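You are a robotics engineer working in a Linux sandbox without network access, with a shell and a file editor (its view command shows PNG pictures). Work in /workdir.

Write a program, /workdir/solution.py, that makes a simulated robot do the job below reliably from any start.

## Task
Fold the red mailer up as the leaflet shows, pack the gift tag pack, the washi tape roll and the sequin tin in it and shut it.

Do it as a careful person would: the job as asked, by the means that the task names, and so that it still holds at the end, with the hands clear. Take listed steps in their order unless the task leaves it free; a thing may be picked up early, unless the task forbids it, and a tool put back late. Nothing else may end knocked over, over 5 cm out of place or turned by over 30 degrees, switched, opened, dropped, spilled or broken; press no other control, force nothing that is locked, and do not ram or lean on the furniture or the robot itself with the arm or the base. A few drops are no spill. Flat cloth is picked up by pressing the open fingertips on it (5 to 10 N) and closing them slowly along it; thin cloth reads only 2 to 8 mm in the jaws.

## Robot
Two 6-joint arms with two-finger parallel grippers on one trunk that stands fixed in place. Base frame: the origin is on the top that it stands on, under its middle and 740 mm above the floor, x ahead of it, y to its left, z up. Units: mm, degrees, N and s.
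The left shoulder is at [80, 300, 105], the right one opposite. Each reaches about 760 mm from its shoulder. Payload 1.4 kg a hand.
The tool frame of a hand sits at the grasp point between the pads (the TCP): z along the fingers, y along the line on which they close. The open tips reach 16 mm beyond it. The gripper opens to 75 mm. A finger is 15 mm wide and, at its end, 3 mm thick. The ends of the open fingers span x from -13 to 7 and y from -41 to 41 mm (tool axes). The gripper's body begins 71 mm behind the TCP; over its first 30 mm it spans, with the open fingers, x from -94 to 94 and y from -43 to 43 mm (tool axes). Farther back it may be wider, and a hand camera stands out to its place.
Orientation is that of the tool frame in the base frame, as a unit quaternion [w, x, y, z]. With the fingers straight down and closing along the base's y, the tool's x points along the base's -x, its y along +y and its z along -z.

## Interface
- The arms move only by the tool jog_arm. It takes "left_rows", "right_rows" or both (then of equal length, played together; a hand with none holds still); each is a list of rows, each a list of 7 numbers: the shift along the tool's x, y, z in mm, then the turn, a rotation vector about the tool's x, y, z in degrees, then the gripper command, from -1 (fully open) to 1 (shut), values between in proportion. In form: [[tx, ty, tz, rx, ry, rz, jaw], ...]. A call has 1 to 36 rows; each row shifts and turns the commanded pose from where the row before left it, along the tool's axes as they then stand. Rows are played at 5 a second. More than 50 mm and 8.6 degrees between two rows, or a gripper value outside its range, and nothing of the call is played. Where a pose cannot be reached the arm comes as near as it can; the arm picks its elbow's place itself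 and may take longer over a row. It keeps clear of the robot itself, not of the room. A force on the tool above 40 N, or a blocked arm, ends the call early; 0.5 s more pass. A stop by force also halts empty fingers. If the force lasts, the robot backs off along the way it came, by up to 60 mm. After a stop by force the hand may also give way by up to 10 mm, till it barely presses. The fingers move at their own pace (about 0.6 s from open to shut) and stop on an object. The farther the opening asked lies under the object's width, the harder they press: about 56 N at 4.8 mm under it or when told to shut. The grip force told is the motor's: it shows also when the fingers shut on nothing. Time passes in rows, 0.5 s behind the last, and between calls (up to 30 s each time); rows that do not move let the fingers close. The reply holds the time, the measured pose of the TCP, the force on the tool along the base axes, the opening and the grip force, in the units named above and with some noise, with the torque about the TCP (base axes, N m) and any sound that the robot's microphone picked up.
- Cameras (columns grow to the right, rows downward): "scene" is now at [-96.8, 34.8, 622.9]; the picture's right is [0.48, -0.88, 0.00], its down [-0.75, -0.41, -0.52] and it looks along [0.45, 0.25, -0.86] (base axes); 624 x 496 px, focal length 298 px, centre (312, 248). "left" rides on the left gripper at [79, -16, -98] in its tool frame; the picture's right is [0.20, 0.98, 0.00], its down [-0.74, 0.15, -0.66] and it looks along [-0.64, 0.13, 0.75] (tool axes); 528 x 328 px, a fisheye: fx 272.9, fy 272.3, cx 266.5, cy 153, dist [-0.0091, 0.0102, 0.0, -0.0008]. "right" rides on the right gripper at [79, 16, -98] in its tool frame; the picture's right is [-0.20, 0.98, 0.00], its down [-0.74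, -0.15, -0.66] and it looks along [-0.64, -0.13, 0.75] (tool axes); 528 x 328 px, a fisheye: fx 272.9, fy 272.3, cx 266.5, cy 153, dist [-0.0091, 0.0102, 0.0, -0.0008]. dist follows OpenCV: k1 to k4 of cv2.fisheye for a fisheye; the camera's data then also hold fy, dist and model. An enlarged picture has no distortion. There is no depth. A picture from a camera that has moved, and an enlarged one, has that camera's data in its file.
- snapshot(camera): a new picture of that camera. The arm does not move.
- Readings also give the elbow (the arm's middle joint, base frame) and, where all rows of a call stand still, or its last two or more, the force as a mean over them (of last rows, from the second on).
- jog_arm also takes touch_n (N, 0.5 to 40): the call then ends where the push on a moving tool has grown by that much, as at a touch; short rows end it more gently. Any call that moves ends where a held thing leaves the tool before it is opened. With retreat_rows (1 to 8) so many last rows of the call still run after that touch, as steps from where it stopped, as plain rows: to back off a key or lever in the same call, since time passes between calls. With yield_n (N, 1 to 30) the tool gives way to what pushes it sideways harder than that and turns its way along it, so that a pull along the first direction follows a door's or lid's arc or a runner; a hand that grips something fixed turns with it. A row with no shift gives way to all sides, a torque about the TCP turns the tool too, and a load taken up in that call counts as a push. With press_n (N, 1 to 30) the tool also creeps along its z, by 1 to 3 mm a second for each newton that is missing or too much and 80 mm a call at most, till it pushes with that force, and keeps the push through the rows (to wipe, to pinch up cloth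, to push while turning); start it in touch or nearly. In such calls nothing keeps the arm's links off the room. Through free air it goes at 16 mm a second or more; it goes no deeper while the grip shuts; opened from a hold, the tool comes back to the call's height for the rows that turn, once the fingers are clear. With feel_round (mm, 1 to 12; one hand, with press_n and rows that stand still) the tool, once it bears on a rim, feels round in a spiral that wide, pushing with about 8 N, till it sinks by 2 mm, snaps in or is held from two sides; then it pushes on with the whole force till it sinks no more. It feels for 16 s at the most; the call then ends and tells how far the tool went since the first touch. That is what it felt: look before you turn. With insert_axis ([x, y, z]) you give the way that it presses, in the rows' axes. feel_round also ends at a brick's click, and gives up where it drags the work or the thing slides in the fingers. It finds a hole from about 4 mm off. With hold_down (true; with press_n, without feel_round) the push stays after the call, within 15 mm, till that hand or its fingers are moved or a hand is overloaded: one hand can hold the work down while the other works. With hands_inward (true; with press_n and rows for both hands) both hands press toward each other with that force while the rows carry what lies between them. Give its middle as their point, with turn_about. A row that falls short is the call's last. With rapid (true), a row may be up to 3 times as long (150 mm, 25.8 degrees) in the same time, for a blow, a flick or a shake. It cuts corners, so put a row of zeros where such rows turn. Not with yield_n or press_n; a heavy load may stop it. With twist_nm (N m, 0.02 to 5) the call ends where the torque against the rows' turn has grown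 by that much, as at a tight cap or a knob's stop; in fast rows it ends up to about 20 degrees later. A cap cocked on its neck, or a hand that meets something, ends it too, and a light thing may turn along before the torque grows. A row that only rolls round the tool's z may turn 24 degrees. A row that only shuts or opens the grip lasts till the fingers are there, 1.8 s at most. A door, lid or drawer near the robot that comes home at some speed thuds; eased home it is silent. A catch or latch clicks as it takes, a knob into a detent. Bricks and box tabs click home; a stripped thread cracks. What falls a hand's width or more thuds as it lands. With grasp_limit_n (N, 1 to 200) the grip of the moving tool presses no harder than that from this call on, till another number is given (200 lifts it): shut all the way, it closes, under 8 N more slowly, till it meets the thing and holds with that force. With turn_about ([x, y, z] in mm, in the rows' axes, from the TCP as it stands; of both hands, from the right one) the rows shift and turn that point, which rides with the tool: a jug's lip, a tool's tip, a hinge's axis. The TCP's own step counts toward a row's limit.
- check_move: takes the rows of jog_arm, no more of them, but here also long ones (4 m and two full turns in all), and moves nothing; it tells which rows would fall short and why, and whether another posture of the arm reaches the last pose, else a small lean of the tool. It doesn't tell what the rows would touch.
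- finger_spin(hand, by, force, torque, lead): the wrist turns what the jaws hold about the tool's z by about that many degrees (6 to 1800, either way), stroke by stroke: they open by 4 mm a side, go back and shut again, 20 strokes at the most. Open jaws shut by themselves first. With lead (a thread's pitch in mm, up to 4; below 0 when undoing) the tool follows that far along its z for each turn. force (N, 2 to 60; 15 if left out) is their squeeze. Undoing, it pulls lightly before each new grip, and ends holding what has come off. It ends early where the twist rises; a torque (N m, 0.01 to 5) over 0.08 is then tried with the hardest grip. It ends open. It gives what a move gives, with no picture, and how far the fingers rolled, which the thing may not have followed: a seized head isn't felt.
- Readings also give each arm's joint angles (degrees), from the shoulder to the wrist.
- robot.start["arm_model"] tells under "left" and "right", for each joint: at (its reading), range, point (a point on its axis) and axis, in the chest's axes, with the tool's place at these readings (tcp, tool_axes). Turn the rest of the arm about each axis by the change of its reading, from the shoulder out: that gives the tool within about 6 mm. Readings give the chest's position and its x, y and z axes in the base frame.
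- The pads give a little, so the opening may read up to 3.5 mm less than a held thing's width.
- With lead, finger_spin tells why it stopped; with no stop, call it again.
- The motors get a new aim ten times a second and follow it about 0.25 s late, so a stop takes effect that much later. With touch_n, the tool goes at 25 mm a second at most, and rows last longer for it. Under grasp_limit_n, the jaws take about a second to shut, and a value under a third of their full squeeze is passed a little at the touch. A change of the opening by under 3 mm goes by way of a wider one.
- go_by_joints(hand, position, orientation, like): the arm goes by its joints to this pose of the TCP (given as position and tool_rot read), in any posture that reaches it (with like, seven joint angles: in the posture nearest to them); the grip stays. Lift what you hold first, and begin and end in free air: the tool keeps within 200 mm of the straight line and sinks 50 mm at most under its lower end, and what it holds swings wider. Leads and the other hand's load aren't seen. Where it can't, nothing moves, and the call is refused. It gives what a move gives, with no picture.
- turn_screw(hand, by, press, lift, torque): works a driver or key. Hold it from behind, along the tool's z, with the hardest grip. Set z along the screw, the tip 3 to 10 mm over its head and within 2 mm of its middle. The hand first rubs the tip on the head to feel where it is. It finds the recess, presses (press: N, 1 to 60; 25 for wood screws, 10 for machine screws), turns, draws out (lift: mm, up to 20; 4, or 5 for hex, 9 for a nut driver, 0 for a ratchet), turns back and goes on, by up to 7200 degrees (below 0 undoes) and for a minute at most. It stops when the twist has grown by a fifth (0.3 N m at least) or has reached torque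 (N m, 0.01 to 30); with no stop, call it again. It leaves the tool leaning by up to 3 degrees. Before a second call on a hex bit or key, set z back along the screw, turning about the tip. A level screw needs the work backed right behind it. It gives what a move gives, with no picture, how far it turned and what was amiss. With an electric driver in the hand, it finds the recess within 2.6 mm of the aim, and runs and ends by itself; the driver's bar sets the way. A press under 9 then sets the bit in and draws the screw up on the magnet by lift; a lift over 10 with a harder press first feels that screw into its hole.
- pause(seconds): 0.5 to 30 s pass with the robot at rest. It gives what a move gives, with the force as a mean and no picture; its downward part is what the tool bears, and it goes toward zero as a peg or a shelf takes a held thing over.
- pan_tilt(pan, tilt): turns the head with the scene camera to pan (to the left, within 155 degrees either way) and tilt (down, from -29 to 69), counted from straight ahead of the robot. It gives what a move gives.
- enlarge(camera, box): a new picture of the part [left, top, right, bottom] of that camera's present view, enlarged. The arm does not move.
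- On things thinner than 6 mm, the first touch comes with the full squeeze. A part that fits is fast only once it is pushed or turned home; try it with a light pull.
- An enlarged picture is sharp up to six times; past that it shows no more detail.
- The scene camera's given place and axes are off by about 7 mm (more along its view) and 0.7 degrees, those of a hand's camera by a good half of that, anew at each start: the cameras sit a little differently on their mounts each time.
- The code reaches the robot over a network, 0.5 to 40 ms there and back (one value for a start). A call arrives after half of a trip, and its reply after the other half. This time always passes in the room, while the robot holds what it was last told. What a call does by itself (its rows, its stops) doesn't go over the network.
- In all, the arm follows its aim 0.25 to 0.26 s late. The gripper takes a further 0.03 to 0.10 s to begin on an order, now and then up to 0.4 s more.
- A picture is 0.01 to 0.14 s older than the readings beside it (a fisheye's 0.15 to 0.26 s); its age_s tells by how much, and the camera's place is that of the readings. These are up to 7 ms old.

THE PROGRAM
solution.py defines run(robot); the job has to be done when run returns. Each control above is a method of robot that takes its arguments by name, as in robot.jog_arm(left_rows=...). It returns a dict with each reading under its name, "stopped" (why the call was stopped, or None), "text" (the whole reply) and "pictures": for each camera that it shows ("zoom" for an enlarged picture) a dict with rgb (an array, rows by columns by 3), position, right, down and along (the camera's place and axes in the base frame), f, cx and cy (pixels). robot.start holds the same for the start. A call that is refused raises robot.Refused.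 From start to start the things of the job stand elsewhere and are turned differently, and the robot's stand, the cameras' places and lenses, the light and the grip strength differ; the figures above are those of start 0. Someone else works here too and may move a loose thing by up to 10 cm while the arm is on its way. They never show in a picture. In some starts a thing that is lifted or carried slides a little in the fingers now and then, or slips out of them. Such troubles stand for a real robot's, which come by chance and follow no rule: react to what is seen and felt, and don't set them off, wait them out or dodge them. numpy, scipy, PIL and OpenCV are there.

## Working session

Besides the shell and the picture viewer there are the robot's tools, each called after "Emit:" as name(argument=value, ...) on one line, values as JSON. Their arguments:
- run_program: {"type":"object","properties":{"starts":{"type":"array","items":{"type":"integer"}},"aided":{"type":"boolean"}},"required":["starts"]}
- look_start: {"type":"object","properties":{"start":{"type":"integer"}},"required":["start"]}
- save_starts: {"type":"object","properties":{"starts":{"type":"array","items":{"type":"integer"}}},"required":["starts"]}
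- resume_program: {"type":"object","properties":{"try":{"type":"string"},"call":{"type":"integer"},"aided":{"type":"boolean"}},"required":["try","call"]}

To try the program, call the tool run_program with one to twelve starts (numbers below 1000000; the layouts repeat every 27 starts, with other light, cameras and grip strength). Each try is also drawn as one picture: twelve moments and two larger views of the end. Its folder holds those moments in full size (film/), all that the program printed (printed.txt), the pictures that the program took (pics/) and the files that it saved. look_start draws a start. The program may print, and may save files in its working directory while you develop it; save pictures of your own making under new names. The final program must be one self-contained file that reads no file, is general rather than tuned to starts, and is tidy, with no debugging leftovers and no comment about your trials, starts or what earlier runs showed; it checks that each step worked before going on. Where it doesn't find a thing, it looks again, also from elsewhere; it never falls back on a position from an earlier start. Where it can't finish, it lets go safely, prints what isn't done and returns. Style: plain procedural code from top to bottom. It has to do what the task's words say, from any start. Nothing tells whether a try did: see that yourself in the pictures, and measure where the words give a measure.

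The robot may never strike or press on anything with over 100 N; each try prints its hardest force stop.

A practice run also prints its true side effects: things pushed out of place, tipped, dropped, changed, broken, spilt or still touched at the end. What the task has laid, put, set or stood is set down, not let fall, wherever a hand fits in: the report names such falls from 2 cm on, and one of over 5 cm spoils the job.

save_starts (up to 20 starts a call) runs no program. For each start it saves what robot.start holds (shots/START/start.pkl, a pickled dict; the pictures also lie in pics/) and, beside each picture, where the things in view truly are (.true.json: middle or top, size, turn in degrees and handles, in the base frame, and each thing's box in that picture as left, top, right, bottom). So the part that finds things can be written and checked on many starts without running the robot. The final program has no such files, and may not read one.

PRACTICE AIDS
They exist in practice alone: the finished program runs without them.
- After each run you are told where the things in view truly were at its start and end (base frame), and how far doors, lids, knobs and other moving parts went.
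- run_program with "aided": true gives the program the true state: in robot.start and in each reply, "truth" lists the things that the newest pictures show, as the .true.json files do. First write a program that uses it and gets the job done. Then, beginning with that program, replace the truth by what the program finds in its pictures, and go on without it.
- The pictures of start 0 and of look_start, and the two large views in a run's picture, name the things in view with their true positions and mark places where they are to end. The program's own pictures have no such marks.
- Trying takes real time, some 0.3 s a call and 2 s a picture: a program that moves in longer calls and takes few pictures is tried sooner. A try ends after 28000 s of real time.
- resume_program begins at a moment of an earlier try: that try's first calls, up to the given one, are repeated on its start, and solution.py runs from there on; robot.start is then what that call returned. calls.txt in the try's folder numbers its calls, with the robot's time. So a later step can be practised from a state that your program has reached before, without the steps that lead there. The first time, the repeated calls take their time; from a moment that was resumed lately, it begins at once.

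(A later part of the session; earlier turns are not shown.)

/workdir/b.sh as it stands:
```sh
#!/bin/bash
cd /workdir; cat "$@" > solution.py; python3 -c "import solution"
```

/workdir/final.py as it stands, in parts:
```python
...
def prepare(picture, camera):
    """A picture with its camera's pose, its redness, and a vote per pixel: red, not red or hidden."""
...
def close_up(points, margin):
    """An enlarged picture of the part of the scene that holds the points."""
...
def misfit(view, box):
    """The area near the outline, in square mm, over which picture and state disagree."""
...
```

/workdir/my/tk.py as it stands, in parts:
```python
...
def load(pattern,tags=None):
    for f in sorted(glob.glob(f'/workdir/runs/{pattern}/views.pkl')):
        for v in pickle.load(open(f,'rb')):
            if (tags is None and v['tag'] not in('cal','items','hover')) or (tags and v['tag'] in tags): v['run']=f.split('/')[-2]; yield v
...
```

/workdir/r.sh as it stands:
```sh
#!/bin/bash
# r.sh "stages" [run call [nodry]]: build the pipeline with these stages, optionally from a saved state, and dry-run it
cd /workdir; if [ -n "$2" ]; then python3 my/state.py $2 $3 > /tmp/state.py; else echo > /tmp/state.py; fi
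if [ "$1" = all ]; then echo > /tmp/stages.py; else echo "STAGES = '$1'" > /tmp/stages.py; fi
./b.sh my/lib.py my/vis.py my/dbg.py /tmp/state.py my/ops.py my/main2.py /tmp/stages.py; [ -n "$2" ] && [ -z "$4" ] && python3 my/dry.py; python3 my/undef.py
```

View /tmp/m84.png

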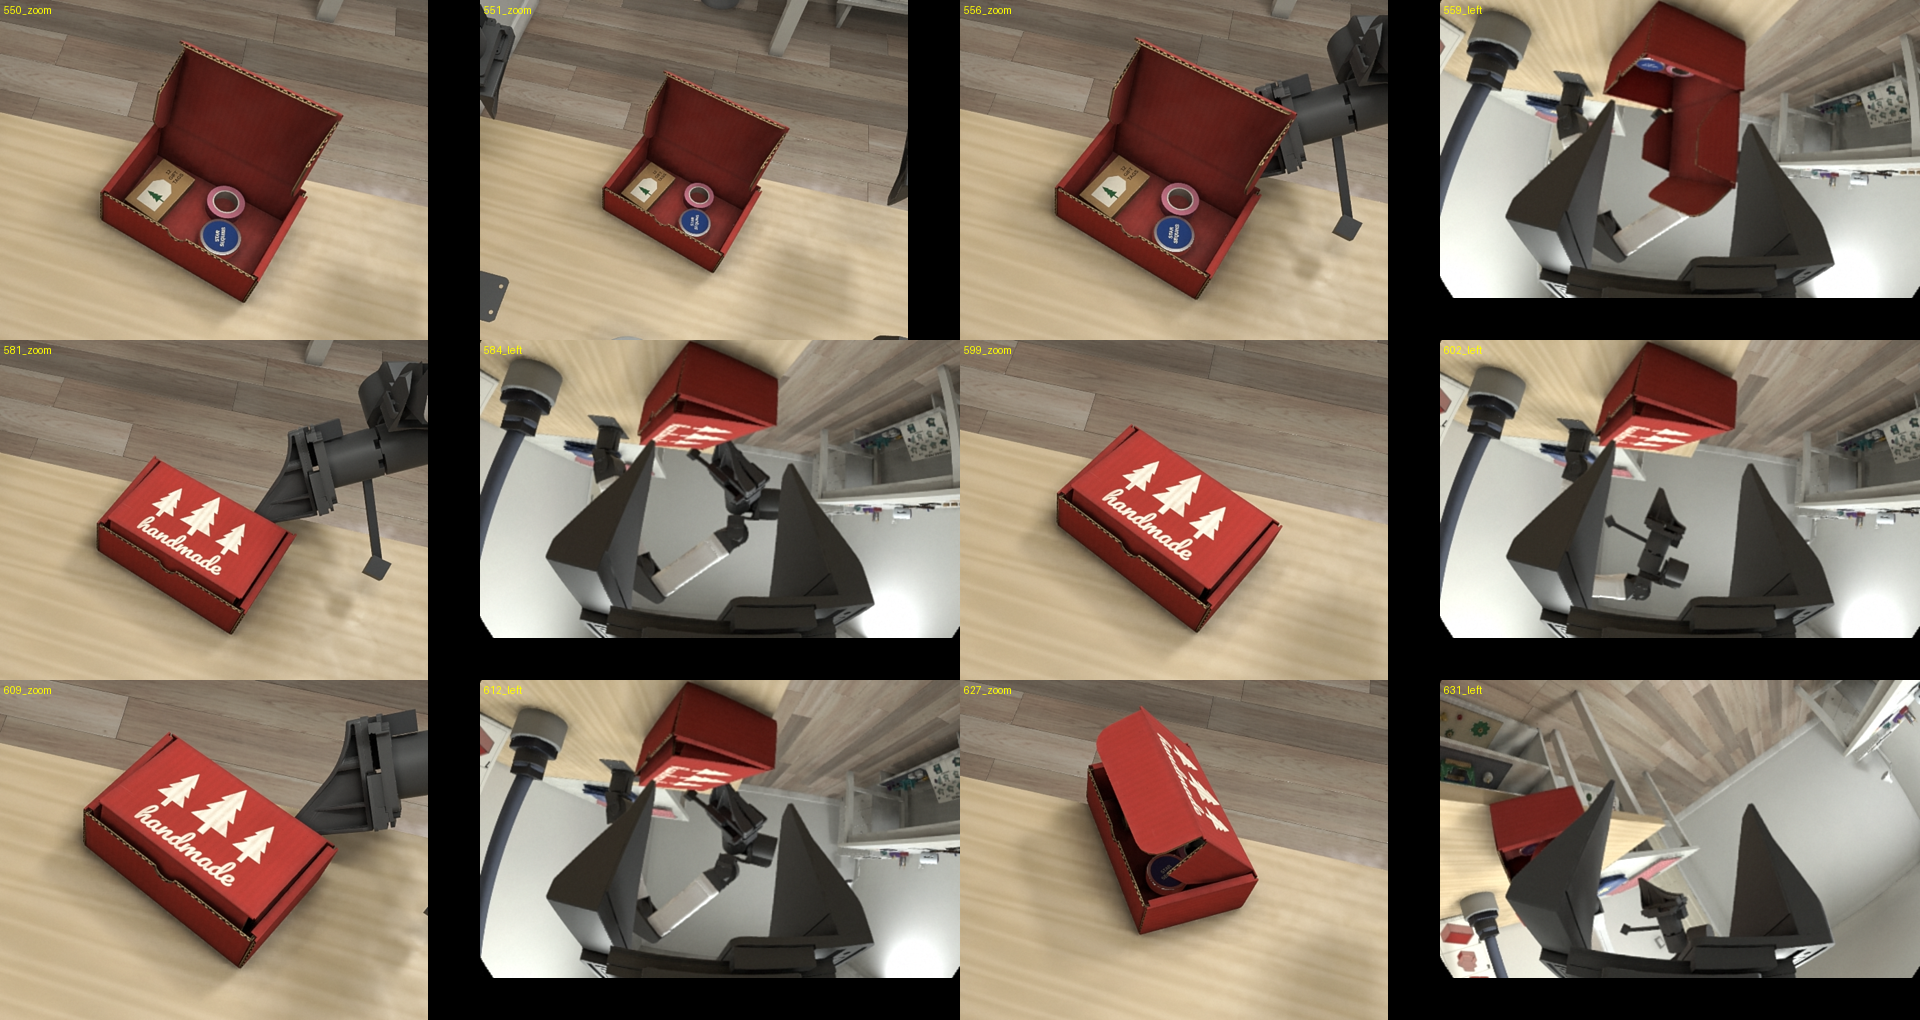

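View /workdir/runs/088_start82/film.png

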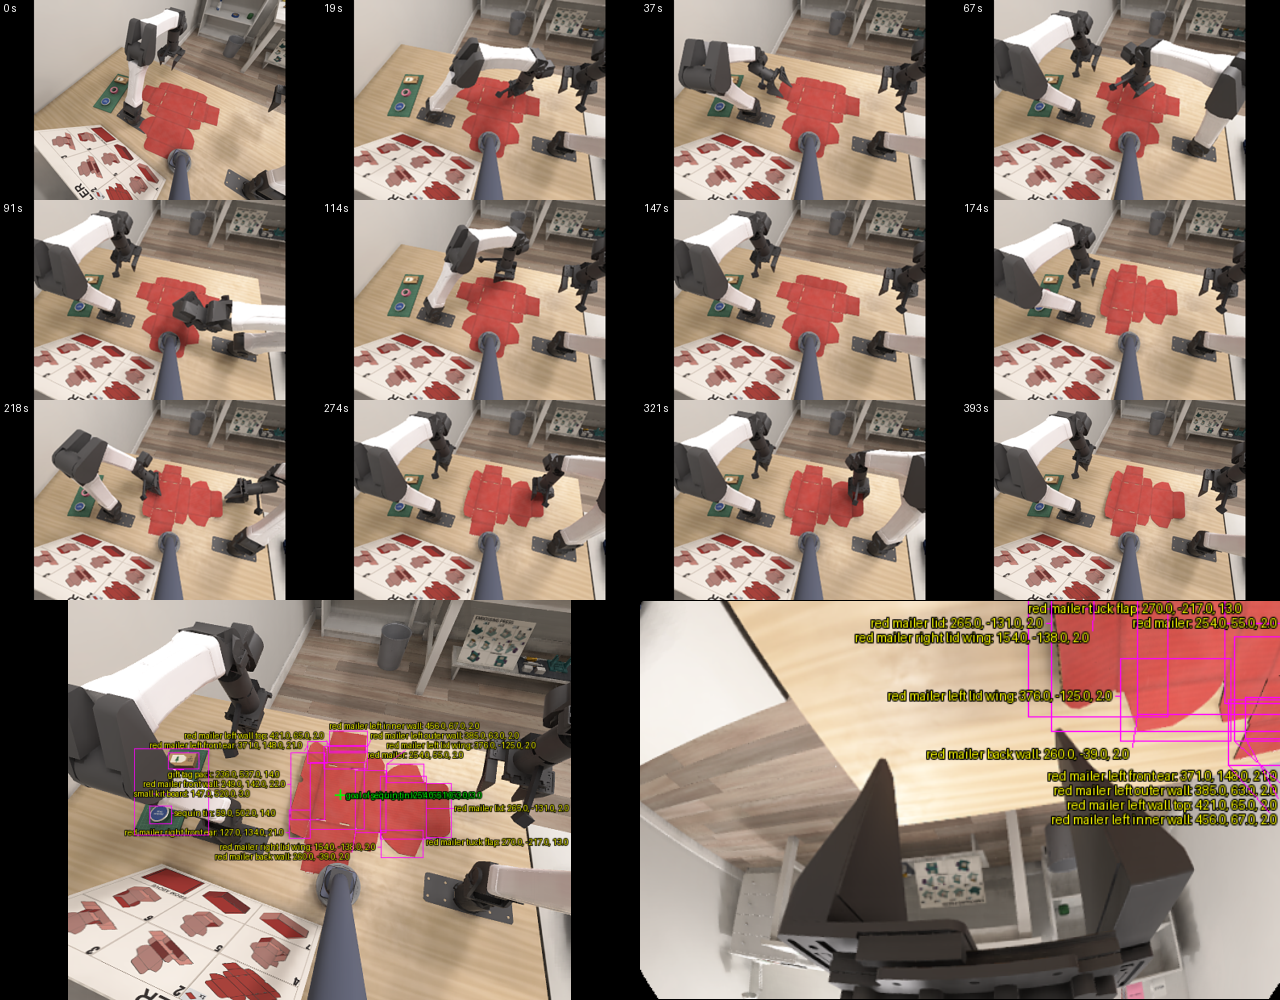

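```bash
cd /workdir; ls runs/088_start82/pics | grep png | tail -32 | tr '\n' ' '; cat runs/088_start82/printed.txt; cat > my/pm.py <<'E'
import sys,glob,os
from PIL import Image, ImageDraw
d,lo,hi=sys.argv[1],int(sys.argv[2]),int(sys.argv[3])
fs=[f for f in sorted(glob.glob(f'/workdir/runs/{d}/pics/*.png')) if lo<=int(os.path.basename(f)[:3])<=hi]
W,H=(400,300) if len(fs)>6 else (620,480)
n=4 if len(fs)>6 else 3
im=Image.new('RGB',(W*n,H*((len(fs)+n-1)//n)))
for i,f in enumerate(fs):
    a=Image.open(f).convert('RGB'); a.thumbnail((W,H)); im.paste(a,(i%n*W,i//n*H)); ImageDraw.Draw(im).text((i%n*W+4,i//n*H+4),os.path.basename(f),fill='blue')
im.save('/tmp/pm.png')
E
cat my/dbg.py
```

```text
005_scene.png 006_zoom.png 017_scene.png 018_zoom.png 019_zoom.png 023_left.png 026_left.png 030_left.png 033_left.png 037_left.png 041_left.png 044_left.png 051_right.png 055_right.png 058_right.png 062_right.png 066_right.png 070_right.png 073_right.png 078_scene.png 100_zoom.png 118_zoom.png 138_zoom.png 144_zoom.png 160_zoom.png 176_zoom.png 189_zoom.png 202_zoom.png 217_zoom.png 230_zoom.png 244_zoom.png 258_zoom.png Could not raise the back wall. Not done: raise the back wall, turn the ears in, lock the side walls, pack the three things, fold the lid wings, fold the tuck flap, shut the lid
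import copy, pickle, traceback
np.set_printoptions(precision=1, suppress=True, linewidth=200)
STATE=None; DRY=False
KNOWN = {}; LOG = []; VIEWS = []; LINES = []
NAMES = {'front wall': 'front', 'back wall': 'back', 'lid': 'lid', 'tuck flap': 'tuck'}
for _s, _n in ((1, 'right '), (-1, 'left ')):
    for _a, _b in (('front ear', 'front ear'), ('back ear', 'back ear'), ('lid wing', 'wing'), ('outer wall', 'outer'), ('wall top', 'top'), ('inner wall', 'inner')):
        NAMES[_n + _a] = (_b, _s)
def learn(r):
    for t in r.get('truth') or []: KNOWN[t['name']] = t
def mine(p):
    a, b, d = S.get('gauge', (np.zeros(3), np.zeros(3), 0))
    return b + turn(UP, d) @ (np.array(p, float) - a)
def set_gauge(box):
    if 'red mailer' not in KNOWN: return
    m = KNOWN['red mailer']
    S['gauge'] = np.r_[m['centre'][:2], 0], np.array([box['x'], box['y'], 0]), ((box['yaw'] - m['yaw'] + 180) % 360 - 180) * 0.6
def tb():
    if 'red mailer' not in KNOWN: return S['box']
    m = KNOWN['red mailer']; c = mine(m['centre'])
    box = dict(x=c[0], y=c[1], yaw=(m['yaw'] + S.get('gauge', [0] * 3)[2] + 30) % 360 - 30)
    for n, k in NAMES.items():
        if 'red mailer ' + n in KNOWN: box[k] = KNOWN['red mailer ' + n]['now'] * (1 if isinstance(k, str) else 1)
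    return box
def short(k): return k[0].upper() if isinstance(k, str) else ''.join(w[0] for w in k[0].split()) + '+-'[k[1] < 0]
def show(b): return f"({b['x']:.0f},{b['y']:.0f},{b['yaw']:.0f}) " + ' '.join(f'{short(k)}{v:.0f}' for k, v in b.items() if k in PANELS and abs(v) > 2.5 and (isinstance(k, str) or k[0] == 'wing' or not 65 < b.get(('inner', k[1]), 0)))
def ts():
    m = KNOWN.get('red mailer')
    return show(tb()) + (f" tilt{m['tilt']:.0f}" if m and m['tilt'] > 1 else '')
def say(*a): LINES.append(' '.join(map(str, a)))
def state(): return copy.deepcopy({k: v for k, v in S.items() if k not in ('robot', 'last', 'scene', 'strict')})
def mark(tag):
    if LOG and tag: LOG[-1].setdefault('tags', []).append(tag); LOG[-1]['S'] = state(); LOG[-1]['known'] = dict(KNOWN)
def st(hand, tag='', tip=TIP):
    b = tb(); B = turn(UP, b['yaw'])
    i = lambda v: ','.join('%.0f' % a for a in v)
    mark(tag)
    say(tag, hand[0], i(B.T @ (tip_of(hand, tip) - [b['x'], b['y'], 0])), 'F', i(B.T @ force(hand)), 'w%.0f' % S['last'][hand + '_width'], ts())
class Spy:
    def __init__(s, robot): s.robot = robot; s.start = robot.start; s.Refused = robot.Refused
    def __getattr__(s, name):
        def call(**k):
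            r = getattr(s.robot, name)(**k); learn(r)
            if 'left_position' in r: LOG.append(dict(clock=r.get('clock', 0), known=dict(KNOWN), r={k: v for k, v in r.items() if k not in ('pictures', 'text', 'truth')}))
            if r.get('stopped') or [k for k in r if 'reach' in k]: say('STOP', r.get('stopped'), [r[k] for k in r if 'reach' in k])
            if r.get('heard'): say('HEARD', r['heard'])
            return r
        return call
def keep(tag, camera, view, **more):
    if not DRY: VIEWS.append(dict(tag=tag, camera=camera, picture={k: v for k, v in view.items() if k not in ('redness', 'hidden', 'vote', 'pose', 'q')}, last={k: v for k, v in S['last'].items() if k not in ('pictures', 'text', 'truth')},
                 error=dict(S['error']), truth=tb() if KNOWN else None, tilt=KNOWN.get('red mailer', {}).get('tilt'), items={n: (mine(k['centre']), k.get('yaw')) for n, k in KNOWN.items() if 'mailer' not in n}, **more))
def dump():
    pickle.dump(LOG, open('log.pkl', 'wb')); pickle.dump(VIEWS, open('views.pkl', 'wb')); open('lines.txt', 'w').write('\n'.join(LINES) + '\n')
def expect(*a, **k): pass
def true_item(n): return (mine(KNOWN[n]['centre']), KNOWN[n].get('yaw'), KNOWN[n].get('tilt')) if n in KNOWN else ''
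def item_log(n):
    if n in KNOWN: say('ITEM', n, turn(UP, -tb()['yaw']) @ (mine(KNOWN[n]['centre']) - inside(tb(), 0, 0, 0)), KNOWN[n].get('tilt'))
def looked(view, box, bad, wide, camera='scene'):
    import sys
    tag = sys._getframe(2).f_code.co_name
    keep(tag, camera, view, est=dict(box)); tag += '*' * (camera != 'scene'); mark('L:' + tag); t = tb()
    err = {k: (box.get(k, 0) - t.get(k, 0) + 180) % 360 - 180 for k in {*box, *t}}
    say('LOOK', tag, show(box), 'mis%.0f' % bad, 'WIDE' * wide, '| err', *['%s%+.0f' % (k if k in ('x', 'y', 'yaw') else short(k), e) for k, e in err.items() if abs(e) > (2.5 if k in ('x', 'y', 'yaw') else 5 if isinstance(k, str) else 12)])
_begin = begin
def begin(robot):
    global STATE
    if not DRY and robot.start['clock'] < 1: STATE = None
    _begin(Spy(robot))
    if STATE: S.update(STATE[0]); KNOWN.update(STATE[1])
    learn(robot.start)
    for h in BASE:
        j = 1 - 2 * min(robot.start[h + '_width'], 75) / 75
        if STATE: S['jaw'][h] = 1 if j > 0.9 else -1 if j < -0.97 else j
    if STATE: S['scene'] = snap('scene'); S.setdefault('seen', {}); S.setdefault('to pack', list(ITEMS))
    if STATE and 'seen' not in STATE[0]: S['box'] = tb(); S['turner'] = S.get('W')
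def VARIANT(): return int(abs(S['robot'].start['left_position'][2]) * 10) % 4
```

```bash
cd /workdir; ./r.sh all; python3 my/pm.py 088_start82 118 260
```

```text
undefined run STAGES
```

Emit:
run_program(starts=[82,84], aided=true)

```text
start 82: the program ran to its end; ended at 930 s after 510 calls; force stops 0; side effects: none; picture: runs/089_start82/film.png
truly, at the start (base frame, mm): red mailer middle [278.0, 143.0, 2.0], turned 99.0 degrees; gift tag pack middle [236.0, 537.0, 14.0], turned -76.0 degrees; red mailer inside top [274.0, 142.0, 3.0], turned 99.0 degrees; washi tape roll middle [147.0, 520.0, 14.0], turned -79.0 degrees; sequin tin middle [59.0, 502.0, 14.0], turned -79.0 degrees; red mailer right front ear middle [350.0, 279.0, 2.0], turned to -0.0 degrees (shut 90.0, open 0.0); red mailer front wall middle [371.0, 158.0, 2.0], turned to 0.0 degrees (shut 90.0, open 0.0); red mailer right outer wall middle [257.0, 272.0, 2.0], turned to 0.0 degrees (shut 90.0, open 0.0); red mailer right wall top middle [251.0, 308.0, 2.0], turned to 0.0 degrees (shut 90.0, open 0.0); red mailer right inner wall middle [246.0, 343.0, 2.0], turned to 0.0 degrees (shut 90.0, open 0.0); red mailer right back ear middle [167.0, 249.0, 2.0], turned to 0.0 degrees (shut 90.0, open 0.0); red mailer left inner wall middle [311.0, -56.0, 2.0], turned to 0.0 degrees (shut 90.0, open 0.0); red mailer left front ear middle [389.0, 37.0, 2.0], turned to -0.0 degrees (shut 90.0, open 0.0); red mailer back wall middle [185.0, 128.0, 2.0], turned to -0.0 degrees (shut 90.0, open 0.0); red mailer left wall top middle [305.0, -22.0, 2.0], turned to 0.0 degrees (shut 90.0, open 0.0); red mailer left outer wall middle [299.0, 14.0, 2.0], turned to 0.0 degrees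 (shut 90.0, open 0.0)
truly, at the end (base frame, mm): red mailer middle [262.0, -11.0, 2.0], turned -110.0 degrees; red mailer inside top [266.0, -13.0, 3.0], turned -110.0 degrees; red mailer right wall top middle [229.0, -101.0, 67.0], turned to 89.6 degrees (shut 90.0, open 0.0); red mailer left front ear middle [261.0, 90.0, 35.0], turned to 89.5 degrees (shut 90.0, open 0.0); red mailer left wall top middle [295.0, 78.0, 67.0], turned to 85.9 degrees (shut 90.0, open 0.0); red mailer right outer wall middle [228.0, -104.0, 34.0], turned to 89.6 degrees (shut 90.0, open 0.0); red mailer right inner wall middle [230.0, -97.0, 35.0], turned to 89.8 degrees (shut 90.0, open 0.0); red mailer left outer wall middle [296.0, 81.0, 34.0], turned to 89.6 degrees (shut 90.0, open 0.0); red mailer right lid wing middle [233.0, -91.0, 40.0], turned to 94.1 degrees (shut 90.0, open 0.0); red mailer left inner wall middle [294.0, 74.0, 35.0], turned to 93.4 degrees (shut 90.0, open 0.0); red mailer left lid wing middle [292.0, 68.0, 40.0], turned to 94.2 degrees (shut 90.0, open 0.0); red mailer right front ear middle [195.0, -88.0, 35.0], turned to 89.5 degrees (shut 90.0, open 0.0); small kit board middle [150.0, 523.0, 3.0], turned -79.0 degrees; red mailer back wall middle [319.0, -33.0, 34.0], turned to 91.2 degrees (shut 90.0, open 0.0); red mailer lid middle [262.0, -11.0, 64.0], turned to 90.9 degrees (shut 90.0, open 0.0); red mailer front wall middle [202.0, 11.0, 34.0], turned to 86.0 degrees (shut 90.0, open 0.0)
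truly, parts that move: red mailer right front ear turns from 90 (shut) to 0 (open) degrees: -0 at the start, -0 to 164.8 on the way, 89.5 at the end; red mailer front wall turns from 90 (shut) to 0 (open) degrees: 0 at the start, 0 to 91.2 on the way, 86 at the end; red mailer right outer wall turns from 90 (shut) to 0 (open) degrees: 0 at the start, 0 to 90.4 on the way, 89.6 at the end; red mailer right wall top turns from 90 (shut) to 0 (open) degrees: 0 at the start, 0 to 99.2 on the way, 89.6 at the end; red mailer right inner wall turns from 90 (shut) to 0 (open) degrees: 0 at the start, 0 to 110.5 on the way, 89.8 at the end; red mailer right back ear turns from 90 (shut) to 0 (open) degrees: 0 at the start, -18.5 to 155.2 on the way, 89.6 at the end; red mailer left inner wall turns from 90 (shut) to 0 (open) degrees: 0 at the start, 0 to 111.6 on the way, 93.4 at the end; red mailer left front ear turns from 90 (shut) to 0 (open) degrees: -0 at the start, -0 to 166.3 on the way, 89.5 at the end
The mailer is folded, packed and shut.

start 84: the program ran to its end; ended at 942 s after 510 calls; force stops 0; side effects: none; picture: runs/089_start84/film.png
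truly, at the start (base frame, mm): red mailer middle [182.0, 140.0, 2.0], turned 92.0 degrees; gift tag pack middle [15.0, 564.0, 14.0], turned 92.0 degrees; red mailer inside top [178.0, 140.0, 3.0], turned 92.0 degrees; washi tape roll middle [105.0, 562.0, 14.0], turned 89.0 degrees; sequin tin middle [195.0, 560.0, 14.0], turned 89.0 degrees; red mailer right front ear middle [270.0, 266.0, 2.0], turned to -0.0 degrees (shut 90.0, open 0.0); red mailer front wall middle [275.0, 144.0, 2.0], turned to 0.0 degrees (shut 90.0, open 0.0); red mailer right outer wall middle [177.0, 271.0, 2.0], turned to 0.0 degrees (shut 90.0, open 0.0); red mailer right wall top middle [176.0, 307.0, 2.0], turned to 0.0 degrees (shut 90.0, open 0.0); red mailer right inner wall middle [175.0, 342.0, 2.0], turned to 0.0 degrees (shut 90.0, open 0.0); red mailer left front ear middle [279.0, 21.0, 2.0], turned to -0.0 degrees (shut 90.0, open 0.0); red mailer right back ear middle [85.0, 260.0, 2.0], turned to 0.0 degrees (shut 90.0, open 0.0); red mailer left inner wall middle [189.0, -62.0, 2.0], turned to 0.0 degrees (shut 90.0, open 0.0); red mailer left wall top middle [187.0, -26.0, 2.0], turned to 0.0 degrees (shut 90.0, open 0.0); red mailer back wall middle [88.0, 137.0, 2.0], turned to -0.0 degrees (shut 90.0, open 0.0); red mailer left outer wall middle [186.0, 9.0, 2.0], turned to 0.0 degrees (shut 90.0, open 0.0)
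truly, at the end (base frame, mm): red mailer middle [276.0, -9.0, 2.0], turned -113.0 degrees; red mailer right wall top middle [240.0, -97.0, 67.0], turned to 83.0 degrees (shut 90.0, open 0.0); red mailer right outer wall middle [238.0, -100.0, 34.0], turned to 89.6 degrees (shut 90.0, open 0.0); red mailer left front ear middle [279.0, 93.0, 35.0], turned to 89.5 degrees (shut 90.0, open 0.0); red mailer left wall top middle [312.0, 79.0, 67.0], turned to 88.8 degrees (shut 90.0, open 0.0); red mailer right inner wall middle [241.0, -94.0, 35.0], turned to 96.4 degrees (shut 90.0, open 0.0); red mailer right lid wing middle [243.0, -89.0, 40.0], turned to 91.6 degrees (shut 90.0, open 0.0); red mailer left outer wall middle [314.0, 82.0, 34.0], turned to 89.6 degrees (shut 90.0, open 0.0); red mailer left inner wall middle [311.0, 75.0, 35.0], turned to 90.5 degrees (shut 90.0, open 0.0); red mailer left lid wing middle [309.0, 69.0, 40.0], turned to 94.2 degrees (shut 90.0, open 0.0); red mailer right front ear middle [206.0, -83.0, 35.0], turned to 89.5 degrees (shut 90.0, open 0.0); red mailer back wall middle [332.0, -33.0, 34.0], turned to 91.2 degrees (shut 90.0, open 0.0); red mailer lid middle [276.0, -9.0, 64.0], turned to 91.0 degrees (shut 90.0, open 0.0); red mailer front wall middle [217.0, 15.0, 34.0], turned to 85.3 degrees (shut 90.0, open 0.0); red mailer tuck flap middle [221.0, 13.0, 33.0], turned to 88.5 degrees (shut 90.0, open 0.0); small kit board middle [105.0, 567.0, 3.0], turned 88.0 degrees
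truly, parts that move: red mailer right front ear turns from 90 (shut) to 0 (open) degrees: -0 at the start, -0 to 165.4 on the way, 89.5 at the end; red mailer front wall turns from 90 (shut) to 0 (open) degrees: 0 at the start, 0 to 90.7 on the way, 85.3 at the end; red mailer right outer wall turns from 90 (shut) to 0 (open) degrees: 0 at the start, -0.6 to 90.6 on the way, 89.6 at the end; red mailer right wall top turns from 90 (shut) to 0 (open) degrees: 0 at the start, -0.1 to 98.4 on the way, 83 at the end; red mailer right inner wall turns from 90 (shut) to 0 (open) degrees: 0 at the start, 0 to 105.5 on the way, 96.4 at the end; red mailer left front ear turns from 90 (shut) to 0 (open) degrees: -0 at the start, -0 to 165.9 on the way, 89.5 at the end; red mailer right back ear turns from 90 (shut) to 0 (open) degrees: 0 at the start, -26.1 to 146.2 on the way, 89.6 at the end; red mailer left inner wall turns from 90 (shut) to 0 (open) degrees: 0 at the start, 0 to 105.7 on the way, 90.5 at the end
The mailer is folded, packed and shut.
```

View /tmp/pm.png

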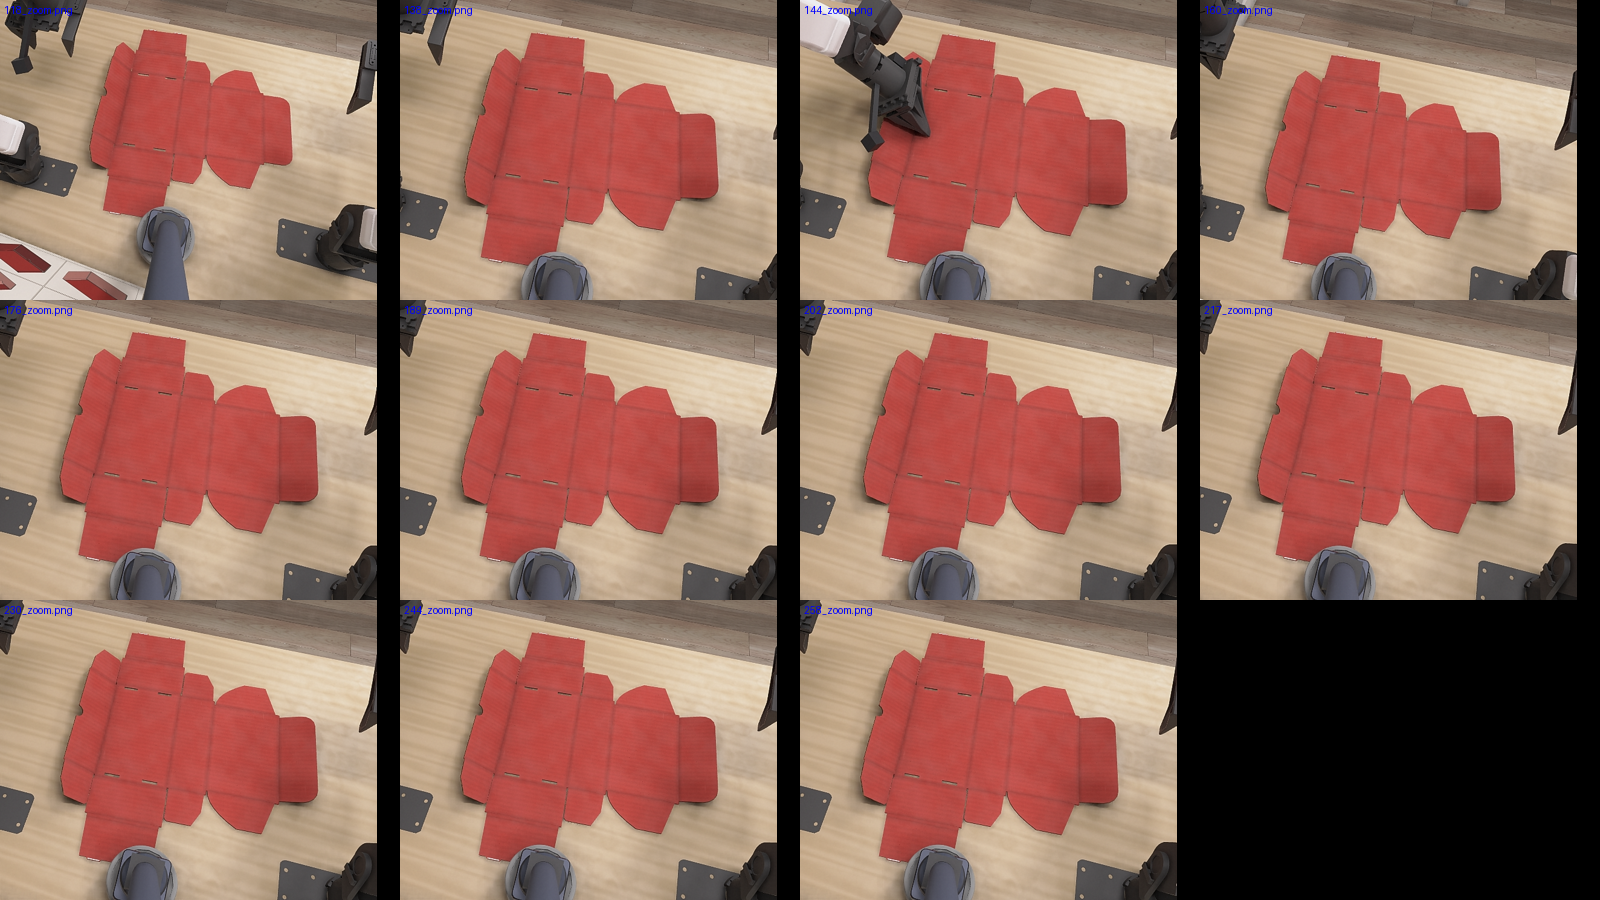

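```bash
cd /workdir; cat my/state.py; cat my/dry.py | head -60; grep -n "raise_back\|bend_back" runs/089_start82/lines.txt; tail -32 runs/089_start84/lines.txt; cat runs/088_start84/pics/581_zoom.json; sed -n 118,150p runs/088_start82/calls.txt
```

```text
import sys,glob,pickle,numpy as np
d=glob.glob(f'/workdir/runs/{sys.argv[1]}*')[0]
calls=[l.split() for l in open(d+'/calls.txt') if l[0].isdigit()]
L=pickle.load(open(d+'/log.pkl','rb'))
if len(sys.argv)==2:
    for e in L:
        if e.get('tags'): 
            n=[c[0] for c in calls if abs(float(c[1])-e['clock'])<0.11]; print(n[-1] if n else '?',*e['tags'],end='; ')
    print(); sys.exit()
t=float([c for c in calls if c[0]==sys.argv[2]][0][1])
e=[e for e in L if e['clock']<t+0.11][-1]
print('import base64; STATE=pickle.loads(base64.b64decode(%r))'%__import__('base64').b64encode(pickle.dumps((e['S'],e['known']))))
import sys,pickle,json;sys.path.insert(0,'/workdir/my');sys.path.insert(0,'/workdir')
import geo,numpy as np
import solution as M
from scipy.spatial.transform import Rotation as Rot
if M.STATE: M.KNOWN.update(M.STATE[1])
T=None
if len(sys.argv)>1:
    N=int(sys.argv[1]); T=json.load(open(f'/workdir/shots/{N}/pics/000_scene.true.json')); T={x['name']:x for x in (T if isinstance(T,list) else T['things'])}
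    for c in ('left','right'):
        t=json.load(open(f'/workdir/shots/{N}/pics/000_{c}.true.json')); T.update({x['name']:x for x in (t if isinstance(t,list) else t['things'])})
    m=T['red mailer']; box=dict(x=m['centre'][0],y=m['centre'][1],yaw=(m['yaw']+30)%360-30); M.KNOWN.update({k:v for k,v in T.items() if 'mailer' not in k})
    l,b=T.get('mailer leaflet'),T.get('small kit board')
    M.locate_leaflet=lambda v:(np.array([*l['centre'][:2],0])-96.5*M.turn(M.UP,l['yaw'])[:,1],M.turn(M.UP,l['yaw'])) if l and l['centre'][0]>200 else None
    M.locate_board=lambda v:b and (np.array([*b['centre'][:2],0]),M.turn(M.UP,b['yaw']),[60,140])
    M.find_blank=lambda:M.look(); M.solve_errors=lambda *a:(M.tb(),M.S['error']); M.set_gauge=M.close_up=M.prepare=lambda *a:None
    if len(sys.argv)>2: M.ALL=sys.argv[2]
else: box=M.tb()
raw=M.pose_at; seen=set()
def warn(k,msg):
    if k not in seen: seen.add(k); print('!!',msg)
def where():
    f=sys._getframe(); out=[]
    while f:
        n=f.f_code.co_name
        if f.f_code.co_filename.endswith('solution.py') and n not in('run','job','play','move','call','<listcomp>','<lambda>','<genexpr>'): out.append(f'{n}:{f.f_lineno}')
        f=f.f_back
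    return '<'.join(out[:3])
def pose_at(hand,p,R,F=None,tip=M.TIP):
    if F is not None:
        q,sl=M.ik(hand,*raw(hand,p,R,F,tip))
        if sl<1: warn(('L',where(),hand),f'line {where()} loaded {hand} q={np.round(q)} slack {sl:.0f}')
    return raw(hand,p,R,None,tip)
M.pose_at=pose_at
class Mock:
    Refused=RuntimeError
    def __init__(s):
        s.pose={h:(np.array([397.,sg*295,115]),np.diag([-1.,1,-1])) for h,sg in(('left',1),('right',-1))}; s.gap={h:75 for h in s.pose}; s.rows=0; s.calls=0
        if T: r=pickle.load(open(f'/workdir/shots/{N}/start.pkl','rb')); s.pose={h:(np.array(r[h+'_position']),Rot.from_quat(np.roll(r[h+'_tool_rot'],-1)).as_matrix()) for h in s.pose}
        if M.STATE: s.pose=dict(M.STATE[0]['cmd']); s.gap={h:37.5*(1-j) for h,j in M.STATE[0]['jaw'].items()}
        for k in [k for k in (M.STATE[0] if M.STATE else []) if k[0]=='held' and M.STATE[0][k]]: s.pose[k[1]]=M.STATE[0]['cmd'][k[1]]=raw(k[1],*M.STATE[0][k])
        s.start=s.reply()
    def reply(s):
        r={'stopped':None,'text':'','pictures':{k:dict(rgb=np.zeros((496,624,3),'u1'),position=np.array([-97,0,620.]),right=np.array([0,-1.,0]),down=np.array([-.86,0,-.5]),along=np.array([.5,0,-.86]),f=298,cx=312,cy=248) for k in('scene','zoom','left','right')}}
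        for h,(P,R) in s.pose.items():
            x,y,z,w=Rot.from_matrix(R).as_quat()
            r.update({h+'_position':P,h+'_tool_rot':[w,x,y,z],h+'_ft_force':[0,0,0.],h+'_wrist_torque':[0,0,0.],h+'_width':s.gap[h],h+'_finger_force':0})
        r['truth']=[dict(name='red mailer',centre=[box['x'],box['y'],2],yaw=box['yaw'],tilt=0)]+[dict(name='red mailer '+n,now=box.get(k,0)) for n,k in M.NAMES.items()]
        return r
    def jog_arm(s,**k):
        rows={h:k[h+'_rows'] for h in s.pose if h+'_rows' in k}; s.calls+=1
        for i in range(len(list(rows.values())[0])):
            s.rows+=1
            for h in rows:
                r=rows[h][i]; P,R=s.pose[h]; s.pose[h]=P+R@r[:3],R@Rot.from_rotvec(r[3:6],degrees=True).as_matrix(); s.gap[h]=37.5*(1-r[6])
                if np.linalg.norm(r[:3])>50 or np.linalg.norm(r[3:6])>8.6: warn(('row',where()),f'line {where()} row too long')
                P,R=s.pose[h]
                for n,V in geo.hand_solids(h,s.gap[h]).items():
                    z=(P+V@R.T)[:,2].min()
                    if z<(5 if not n.startswith('fing') else -8): warn((n,where(),h),f'line {where()} {h} {n} z={z:.0f}')
            f=sys._getframe(); names=[]
51:LOOK raise_back (260,100,185) F50 T7 mis363  | err
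53:LOOK bend_back (259,81,184) F50 T7 mis555  | err F+15
61:LOOK bend_back (259,78,184) F50 B24 L3 mis675  | err F+17
73:LOOK raise_back (259,76,183) F39 B90 L-3 be+-20 be--12 mis379  | err T+6
LOOK bend_tuck (284,-18,270) F88 B87 w+93 w-93 mis102  | err
pinched l -54,72,216 F -2,2,1 w2 (283,-18,271) F89 B86 T3 w+92 w-94
tuck l -54,71,209 F -1,-1,0 w2 (283,-18,271) F89 B84 L-4 T42 w+92 w-94
tuck l -55,78,184 F -2,-2,2 w2 (285,-20,270) F89 B84 L-14 T99 w+92 w-94
5s l -55,77,184 F -1,-1,2 w2 (285,-20,270) F89 B84 L-13 T99 w+92 w-94
free l -109,28,217 F 2,1,-1 w40 (284,-19,271) F89 B84 T52 w+92 w-94
LOOK bend_tuck (284,-19,270) F88 T53 B88 w+93 w-93 mis195  | err
held r 45,-64,39 F -2,-1,9 w2 (264,-14,253) F89 B84 T52 w+92 w-94
LOOK tuck_in (263,-14,252) F90 T57 B88 w+93 w-93 mis761 WIDE | err T+5
behind r 46,70,36 F -0,2,0 w0 (261,-12,251) F89 B84 T52 w+92 w-94
LOOK close_lid (260,-12,251) F90 T57 B85 w+93 w-93 mis490  | err T+5
LOOK close_lid* (261,-15,251) F90 T50 B86 w+93 w-93 mis0  | err y-4
over l 43,78,226 F 1,1,-0 w60 (260,-12,251) F89 B84 T55 w+92 w-94
lower l 45,13,196 F 0,3,4 w60 (260,-12,251) F89 B87 L10 T78 w+92 w-94
lower l 45,-19,175 F 1,1,3 w60 (260,-12,251) F89 B91 L19 T86 w+92 w-94
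lower l 43,-55,145 F -0,1,2 w60 (261,-12,251) F89 B91 L33 T84 w+92 w-94
lower l 42,-49,140 F 0,0,4 w52 (260,-12,251) F89 B91 L36 T90 w+92 w-94
lower l 41,-41,131 F -1,-4,2 w40 (263,-15,251) F89 B91 L42 T101 w+92 w-94
lower l 42,-45,105 F 1,-3,3 w40 (266,-15,250) F89 B91 L55 T111 w+92 w-94
lower l 42,-44,83 F 3,-2,2 w42 (269,-14,250) F89 B91 L63 T122 w+92 w-94
enter l 42,-13,91 F 2,-0,4 w40 (269,-13,249) F89 B91 L72 T122 w+92 w-94
enter l 41,-13,89 F 1,-1,2 w44 (269,-12,249) F89 B91 L74 T111 w+92 w-94
enter l 40,-10,81 F -1,-1,2 w57 (269,-12,249) F86 B91 L80 T96 w+92 w-94
enter l 39,-9,74 F -0,0,1 w72 (269,-12,249) F86 B91 L86 T93 w+92 w-94
shut l 40,-8,66 F 3,2,14 w72 (268,-10,249) F86 B91 L91 T88 w+92 w-94
off l 39,-50,91 F 2,2,1 w72 (268,-10,249) F85 B91 L91 T88 w+92 w-94
LOOK lid_opening (269,-11,248) F89 T68 B93 L66 w+93 w-93 mis99  | err L-25 T-20
LOOK lid_opening* (268,-14,248) F89 T85 B90 L91 w+93 w-93 mis0  | err y-5
squared l 38,-66,43 F -1,-8,0 w0 (269,-11,248) F85 B91 L91 T89 w+92 w-94
pressed l 35,-43,64 F 1,-1,12 w0 (269,-11,248) F85 B91 L91 T88 w+92 w-94
LOOK lid_opening (266,-10,247) F86 T90 B91 L95 w+93 w-93 mis81  | err
LOOK lid_opening* (267,-13,247) F86 T86 B91 L88 w+93 w-93 mis0  | err y-4
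{"position": [-94.2, 17.6, 619.1], "right": [0.2584, -0.966, 0.0], "down": [-0.8531, -0.2282, -0.4691], "along": [0.4532, 0.1212, -0.8831], "f": 806.1, "cx": 134.8, "cy": 330.4, "age_s": 0.072}118 213.5 s jog_arm
119 215.2 s jog_arm
120 215.2 s enlarge
121 218.0 s jog_arm
122 218.9 s jog_arm
123 219.8 s jog_arm
124 221.4 s jog_arm
125 222.1 s jog_arm
126 223.2 s jog_arm
127 224.4 s jog_arm
128 225.2 s jog_arm
129 227.7 s jog_arm
130 228.4 s jog_arm
131 229.5 s jog_arm
132 231.3 s jog_arm
133 233.5 s jog_arm
134 233.5 s enlarge
135 235.6 s jog_arm
136 236.3 s jog_arm
137 237.2 s jog_arm
138 238.5 s jog_arm
139 240.3 s jog_arm
140 242.2 s jog_arm
141 248.7 s jog_arm
142 250.9 s jog_arm
143 252.7 s jog_arm
144 254.4 s jog_arm
145 255.7 s jog_arm
146 257.3 s jog_arm
147 259.2 s jog_arm
148 259.2 s enlarge
149 261.0 s jog_arm
150 261.7 s jog_arm
```

```bash
cd /workdir; sed -n 44,74p runs/089_start82/lines.txt; cat > my/rp.py <<'E'
# replay helpers: pictures of an unaided try with the calibration of an aided one
import sys,json,pickle,numpy as np,importlib
from PIL import Image
sys.path.insert(0,'/workdir')
import final as M
np.set_printoptions(precision=1,suppress=True,linewidth=200)
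def setup(run,tag):
    L=pickle.load(open(f'/workdir/runs/{run}/log.pkl','rb'))
    e=[e for e in L if tag in e.get('tags',[])][0]
    M.S.update(e['S']); M.S['last']=e['r']; return e
def pic(run,name):
    d=json.load(open(f'/workdir/runs/{run}/pics/{name}.json'))
    d={k:np.array(v) if isinstance(v,list) else v for k,v in d.items()}
    d['rgb']=np.array(Image.open(f'/workdir/runs/{run}/pics/{name}.png').convert('RGB')); return d
def show(b): return f"({b['x']:.0f},{b['y']:.0f},{b['yaw']:.0f}) "+' '.join(f'{k}={v:.0f}' for k,v in b.items() if k in M.PANELS and abs(v)>0.5 and (isinstance(k,str) or 'ear' in k[0] and v<50))
E
cat > /tmp/a.py <<'E'
exec(open('/workdir/my/rp.py').read())
setup('089_start82','L:raise_back')
S=M.S
def look(name,*o):
    M.close_up=lambda *a: M.prepare(pic('088_start82',name+'_zoom'),'scene')
    b=M.look(*o); print(name,show(b),M.misfit(M.close_up(),b)); return b
S['box']['tuck']=0
look('118',{'front':42}); look('138',{'tuck':15}); 
S['box'].update(lid=0,tuck=0)
look('160',{'back': 86, 'lid': 0, ('back ear', 1): -10, ('back ear', -1): -10}, {'back': 35})
for n in '176 189 202 217'.split(): look(n,{'tuck':15})
E
python3 /tmp/a.py
```

```text
flip r -22,237,6 F -1,5,24 w64 (265,93,186) F49 T23
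g 10.1
flip r -21,235,5 F -1,4,22 w61 (265,93,186) F49 T35
g 7.1
flip r -20,228,-4 F 1,1,18 w35 (265,92,186) F49 T12
g 0.1
flipped r -22,241,41 F 1,-1,-2 w75 (261,99,186) F48 T12
LOOK raise_back (260,100,185) F50 T7 mis363  | err
hold l 6,-35,3 F 1,-8,20 w0 (259,80,184) F35 T12
LOOK bend_back (259,81,184) F50 T7 mis555  | err F+15
level r -11,317,7 F 0,-1,1 w40 (259,80,184) F35 T12
under r -14,285,6 F -1,1,-1 w40 (259,80,184) F35 T12
pinched r -12,273,38 F -0,-0,1 w2 (259,80,184) F35 B4 L4 T18
arc r -10,249,107 F 3,2,-3 w2 (259,79,184) F35 B19 L11 T8
arc r -9,190,175 F 5,3,-3 w2 (259,78,184) F34 B45 L11
arc r -9,119,210 F 5,3,-3 w2 (259,78,184) F33 B70 L8 T-16
off r -12,253,175 F 2,-1,-1 w30 (259,77,184) F33 B26
LOOK bend_back (259,78,184) F50 B24 L3 mis675  | err F+17
low r -17,273,44 F -1,3,0 w0 (259,77,184) F33 B26
lifted r -17,179,157 F -2,1,0 w0 (259,77,184) F33 B51 L4
down r -17,100,54 F 2,7,6 w0 (259,77,184) F33 B56
over r -17,74,65 F 2,4,1 w0 (259,77,184) F33 B80
over r -17,56,66 F 1,3,1 w0 (259,77,184) F33 B97
over r -17,38,58 F 1,3,2 w0 (259,77,184) F33 B116
over r -18,23,44 F 3,4,4 w0 (259,77,184) F33 B135
over r -18,20,40 F 1,5,9 w0 (259,77,184) F33 B140 be--11
over r -19,16,34 F 1,9,16 w0 (259,77,184) F33 B147 L-10 T-5 be--26
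dwell r -19,15,32 F 0,5,14 w0 (259,77,184) F33 B150 L-12 T-6 be--38
free r -14,181,65 F 0,-0,-1 w0 (259,77,184) F33 B88 T-6 be+-18 be--18
LOOK raise_back (259,76,183) F39 B90 L-3 be+-20 be--12 mis379  | err T+6
carry left 116.0 (285,55,228) 
118 (263,93,186) front=50 417.4253735301784
138 (263,90,186) front=50 tuck=13 411.671653639714
160 (264,70,184) front=38 lid=10 back=-5 ('back ear', 1)=-2 ('back ear', -1)=3 424.9192524934609
176 (264,70,184) front=39 tuck=1 lid=10 back=-5 ('back ear', 1)=-2 ('back ear', -1)=3 380.3821975371908
189 (263,67,184) front=39 tuck=1 lid=10 back=-5 ('back ear', 1)=-2 ('back ear', -1)=3 390.73130994307496
202 (263,61,184) front=39 tuck=2 lid=10 back=-5 ('back ear', 1)=-2 ('back ear', -1)=3 352.16403554233096
217 (262,64,184) front=40 tuck=2 lid=10 back=-5 ('back ear', 1)=-2 ('back ear', -1)=3 344.2200448526854
```

```bash
cd /workdir; python3 my/state.py 089_start82 | tr ';' '\n' | sed -n 28,48p | tr '\n' ';'; echo; sed -n 108,140p runs/089_start82/calls.txt | awk '{printf "%s:%.1f:%s  ", $1, $2-p, $4; p=$2}'; echo; sed -n 108,140p runs/088_start82/calls.txt | awk '{printf "%s:%.1f:%s  ", $1, $2-p, $4; p=$2}'; echo; grep -n "def raise_back" -A22 my/main2.py; grep -n "def lift_lid" -A30 my/ops.py
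```

```text
 120 hold L:bend_back; 123 level; 124 under; 126 pinched; 127 arc; 128 arc; 129 arc; 133 off L:bend_back; 134 low; 135 lifted; 136 down; 137 over; 138 over; 139 over; 140 over; 141 over; 142 over; 143 dwell; 144 free; 149 L:raise_back; 153 astride;
108:197.3:jog_arm  109:2.5:pause  110:1.5:jog_arm  111:1.1:jog_arm  112:1.8:jog_arm  113:1.8:jog_arm  114:0.0:enlarge  115:2.6:jog_arm  116:1.3:jog_arm  117:1.0:jog_arm  118:1.5:jog_arm  119:1.5:jog_arm  120:0.0:enlarge  121:2.9:jog_arm  122:0.9:jog_arm  123:0.9:jog_arm  124:1.6:jog_arm  125:0.9:jog_arm  126:1.5:jog_arm  127:1.7:jog_arm  128:1.8:jog_arm  129:1.7:jog_arm  130:2.3:jog_arm  131:1.2:jog_arm  132:0.9:jog_arm  133:0.0:enlarge  134:3.0:jog_arm  135:2.1:jog_arm  136:2.8:jog_arm  137:1.5:jog_arm  138:1.1:jog_arm  139:1.1:jog_arm  140:1.2:jog_arm  
108:198.5:jog_arm  109:2.6:pause  110:1.5:jog_arm  111:1.3:jog_arm  112:1.5:jog_arm  113:2.0:jog_arm  114:0.0:enlarge  115:2.5:jog_arm  116:1.4:jog_arm  117:0.9:jog_arm  118:1.3:jog_arm  119:1.7:jog_arm  120:0.0:enlarge  121:2.8:jog_arm  122:0.9:jog_arm  123:0.9:jog_arm  124:1.6:jog_arm  125:0.7:jog_arm  126:1.1:jog_arm  127:1.2:jog_arm  128:0.8:jog_arm  129:2.5:jog_arm  130:0.7:jog_arm  131:1.1:jog_arm  132:1.8:jog_arm  133:2.2:jog_arm  134:0.0:enlarge  135:2.1:jog_arm  136:0.7:jog_arm  137:0.9:jog_arm  138:1.3:jog_arm  139:1.8:jog_arm  140:1.9:jog_arm  
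245:def raise_back(hand):
246-    for attempt in until(lambda: angle('back') > 79, 'raise the back wall', 8):
247-        if angle('back') < 15:
248-            tried(flip, hand, S['box'], 'tuck', 25 * SIDE[hand], 40, 5 + DIPS[attempt % 3], min(12 + 3 * attempt, 24))
249-            go_home()
250-            if look({'tuck': 15})['tuck'] < 3:
251-                continue
252-        tried(bend_back, hand, OTHER[hand])
253-        S['box'].update(lid=0, tuck=0)
254-        look({'back': 86, 'lid': 0, ('back ear', 1): -10, ('back ear', -1): -10}, {'back': 35})
255-
256-
257-def bend_back(hand, holder):
258-    pin_floor(S['box'], holder)
259-    box = look()
260-    if angle('back') < 15:
261-        lift_lid(box, hand)
262-        box = look({'back': 30, 'lid': 4, 'tuck': 0})
263-    else:
264-        swing(hand, *pose_at(hand, over_crease(box, hand, 290, 25), facing_crease(box, hand, 60)), jaw=1)
265-    if angle('back') > 15:
266-        crease_back(box, hand)
267-    go_home(hand)
406:def lift_lid(box, hand):
407-    pad = pad_of(facing_crease(box, hand, 55), UP, 40)
408-    below = lambda r, z, tilt: pose_at(hand, over_crease(box, hand, r, 0) + z * UP, facing_crease(box, hand, tilt), None, pad)
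409-    swing(hand, *below(258, 40, 58), jaw=jaw_for(40))
410-    level = np.clip(58 * np.sin(np.radians(box['tuck'])) - 4, 9, 16)
411-    move(hand, [below(258, level, 60)])
412-    settle(hand, tries=1)
413-    st(hand, 'level', pad)
414-    move(hand, [below(222, level + 2, 62)], step=8)
415-    st(hand, 'under', pad); expect(0, 'under', lid=8)
416-
417-    def at(back, lid, tuck):
418-        p = on({**box, 'back': back, 'lid': lid, 'tuck': tuck}, 'tuck', 15 * SIDE[hand], 280)
419-        return pose_at(hand, p, facing_crease(box, hand, 90 - back - lid - tuck))
420-
421-    move(hand, [at(4, 8, 14)], step=12)
422-    grip(hand, 1, 3)
423-    st(hand, 'pinched'); expect(0, 'pinched', back=5, lid=15, tuck=6)
424-    for back, lid, tuck in [(25, 12, 0), (50, 10, -5), (75, 8, -22)]:
425-        move(hand, [at(back - short, lid, tuck) for short in (14, 7, 0)], step=20)
426-        st(hand, 'arc'); expect(0, 'arc', back=back, lid=lid, tuck=tuck)
427-    move(hand, [at(60, 10, -12), at(48, 10, -5), at(35, 10, 0)], step=20)
428-    grip(hand, jaw_for(30), 2)
429-    back_off(hand, 45)
430-    st(hand, 'off'); expect(0, 'off', back=38, lid=8, tuck=0)
431-
432-
433-def crease_back(box, hand):
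434-    def at(r, angle, tilt, aside=0, newtons=0):
435-        R = turn(UP, SIDE[hand] * aside) @ facing_crease(box, hand, tilt)
436-        return pose_at(hand, over_crease(box, hand, r, angle), R, newtons * fold({**box, 'back': angle})['back'][0][:, 2])
```

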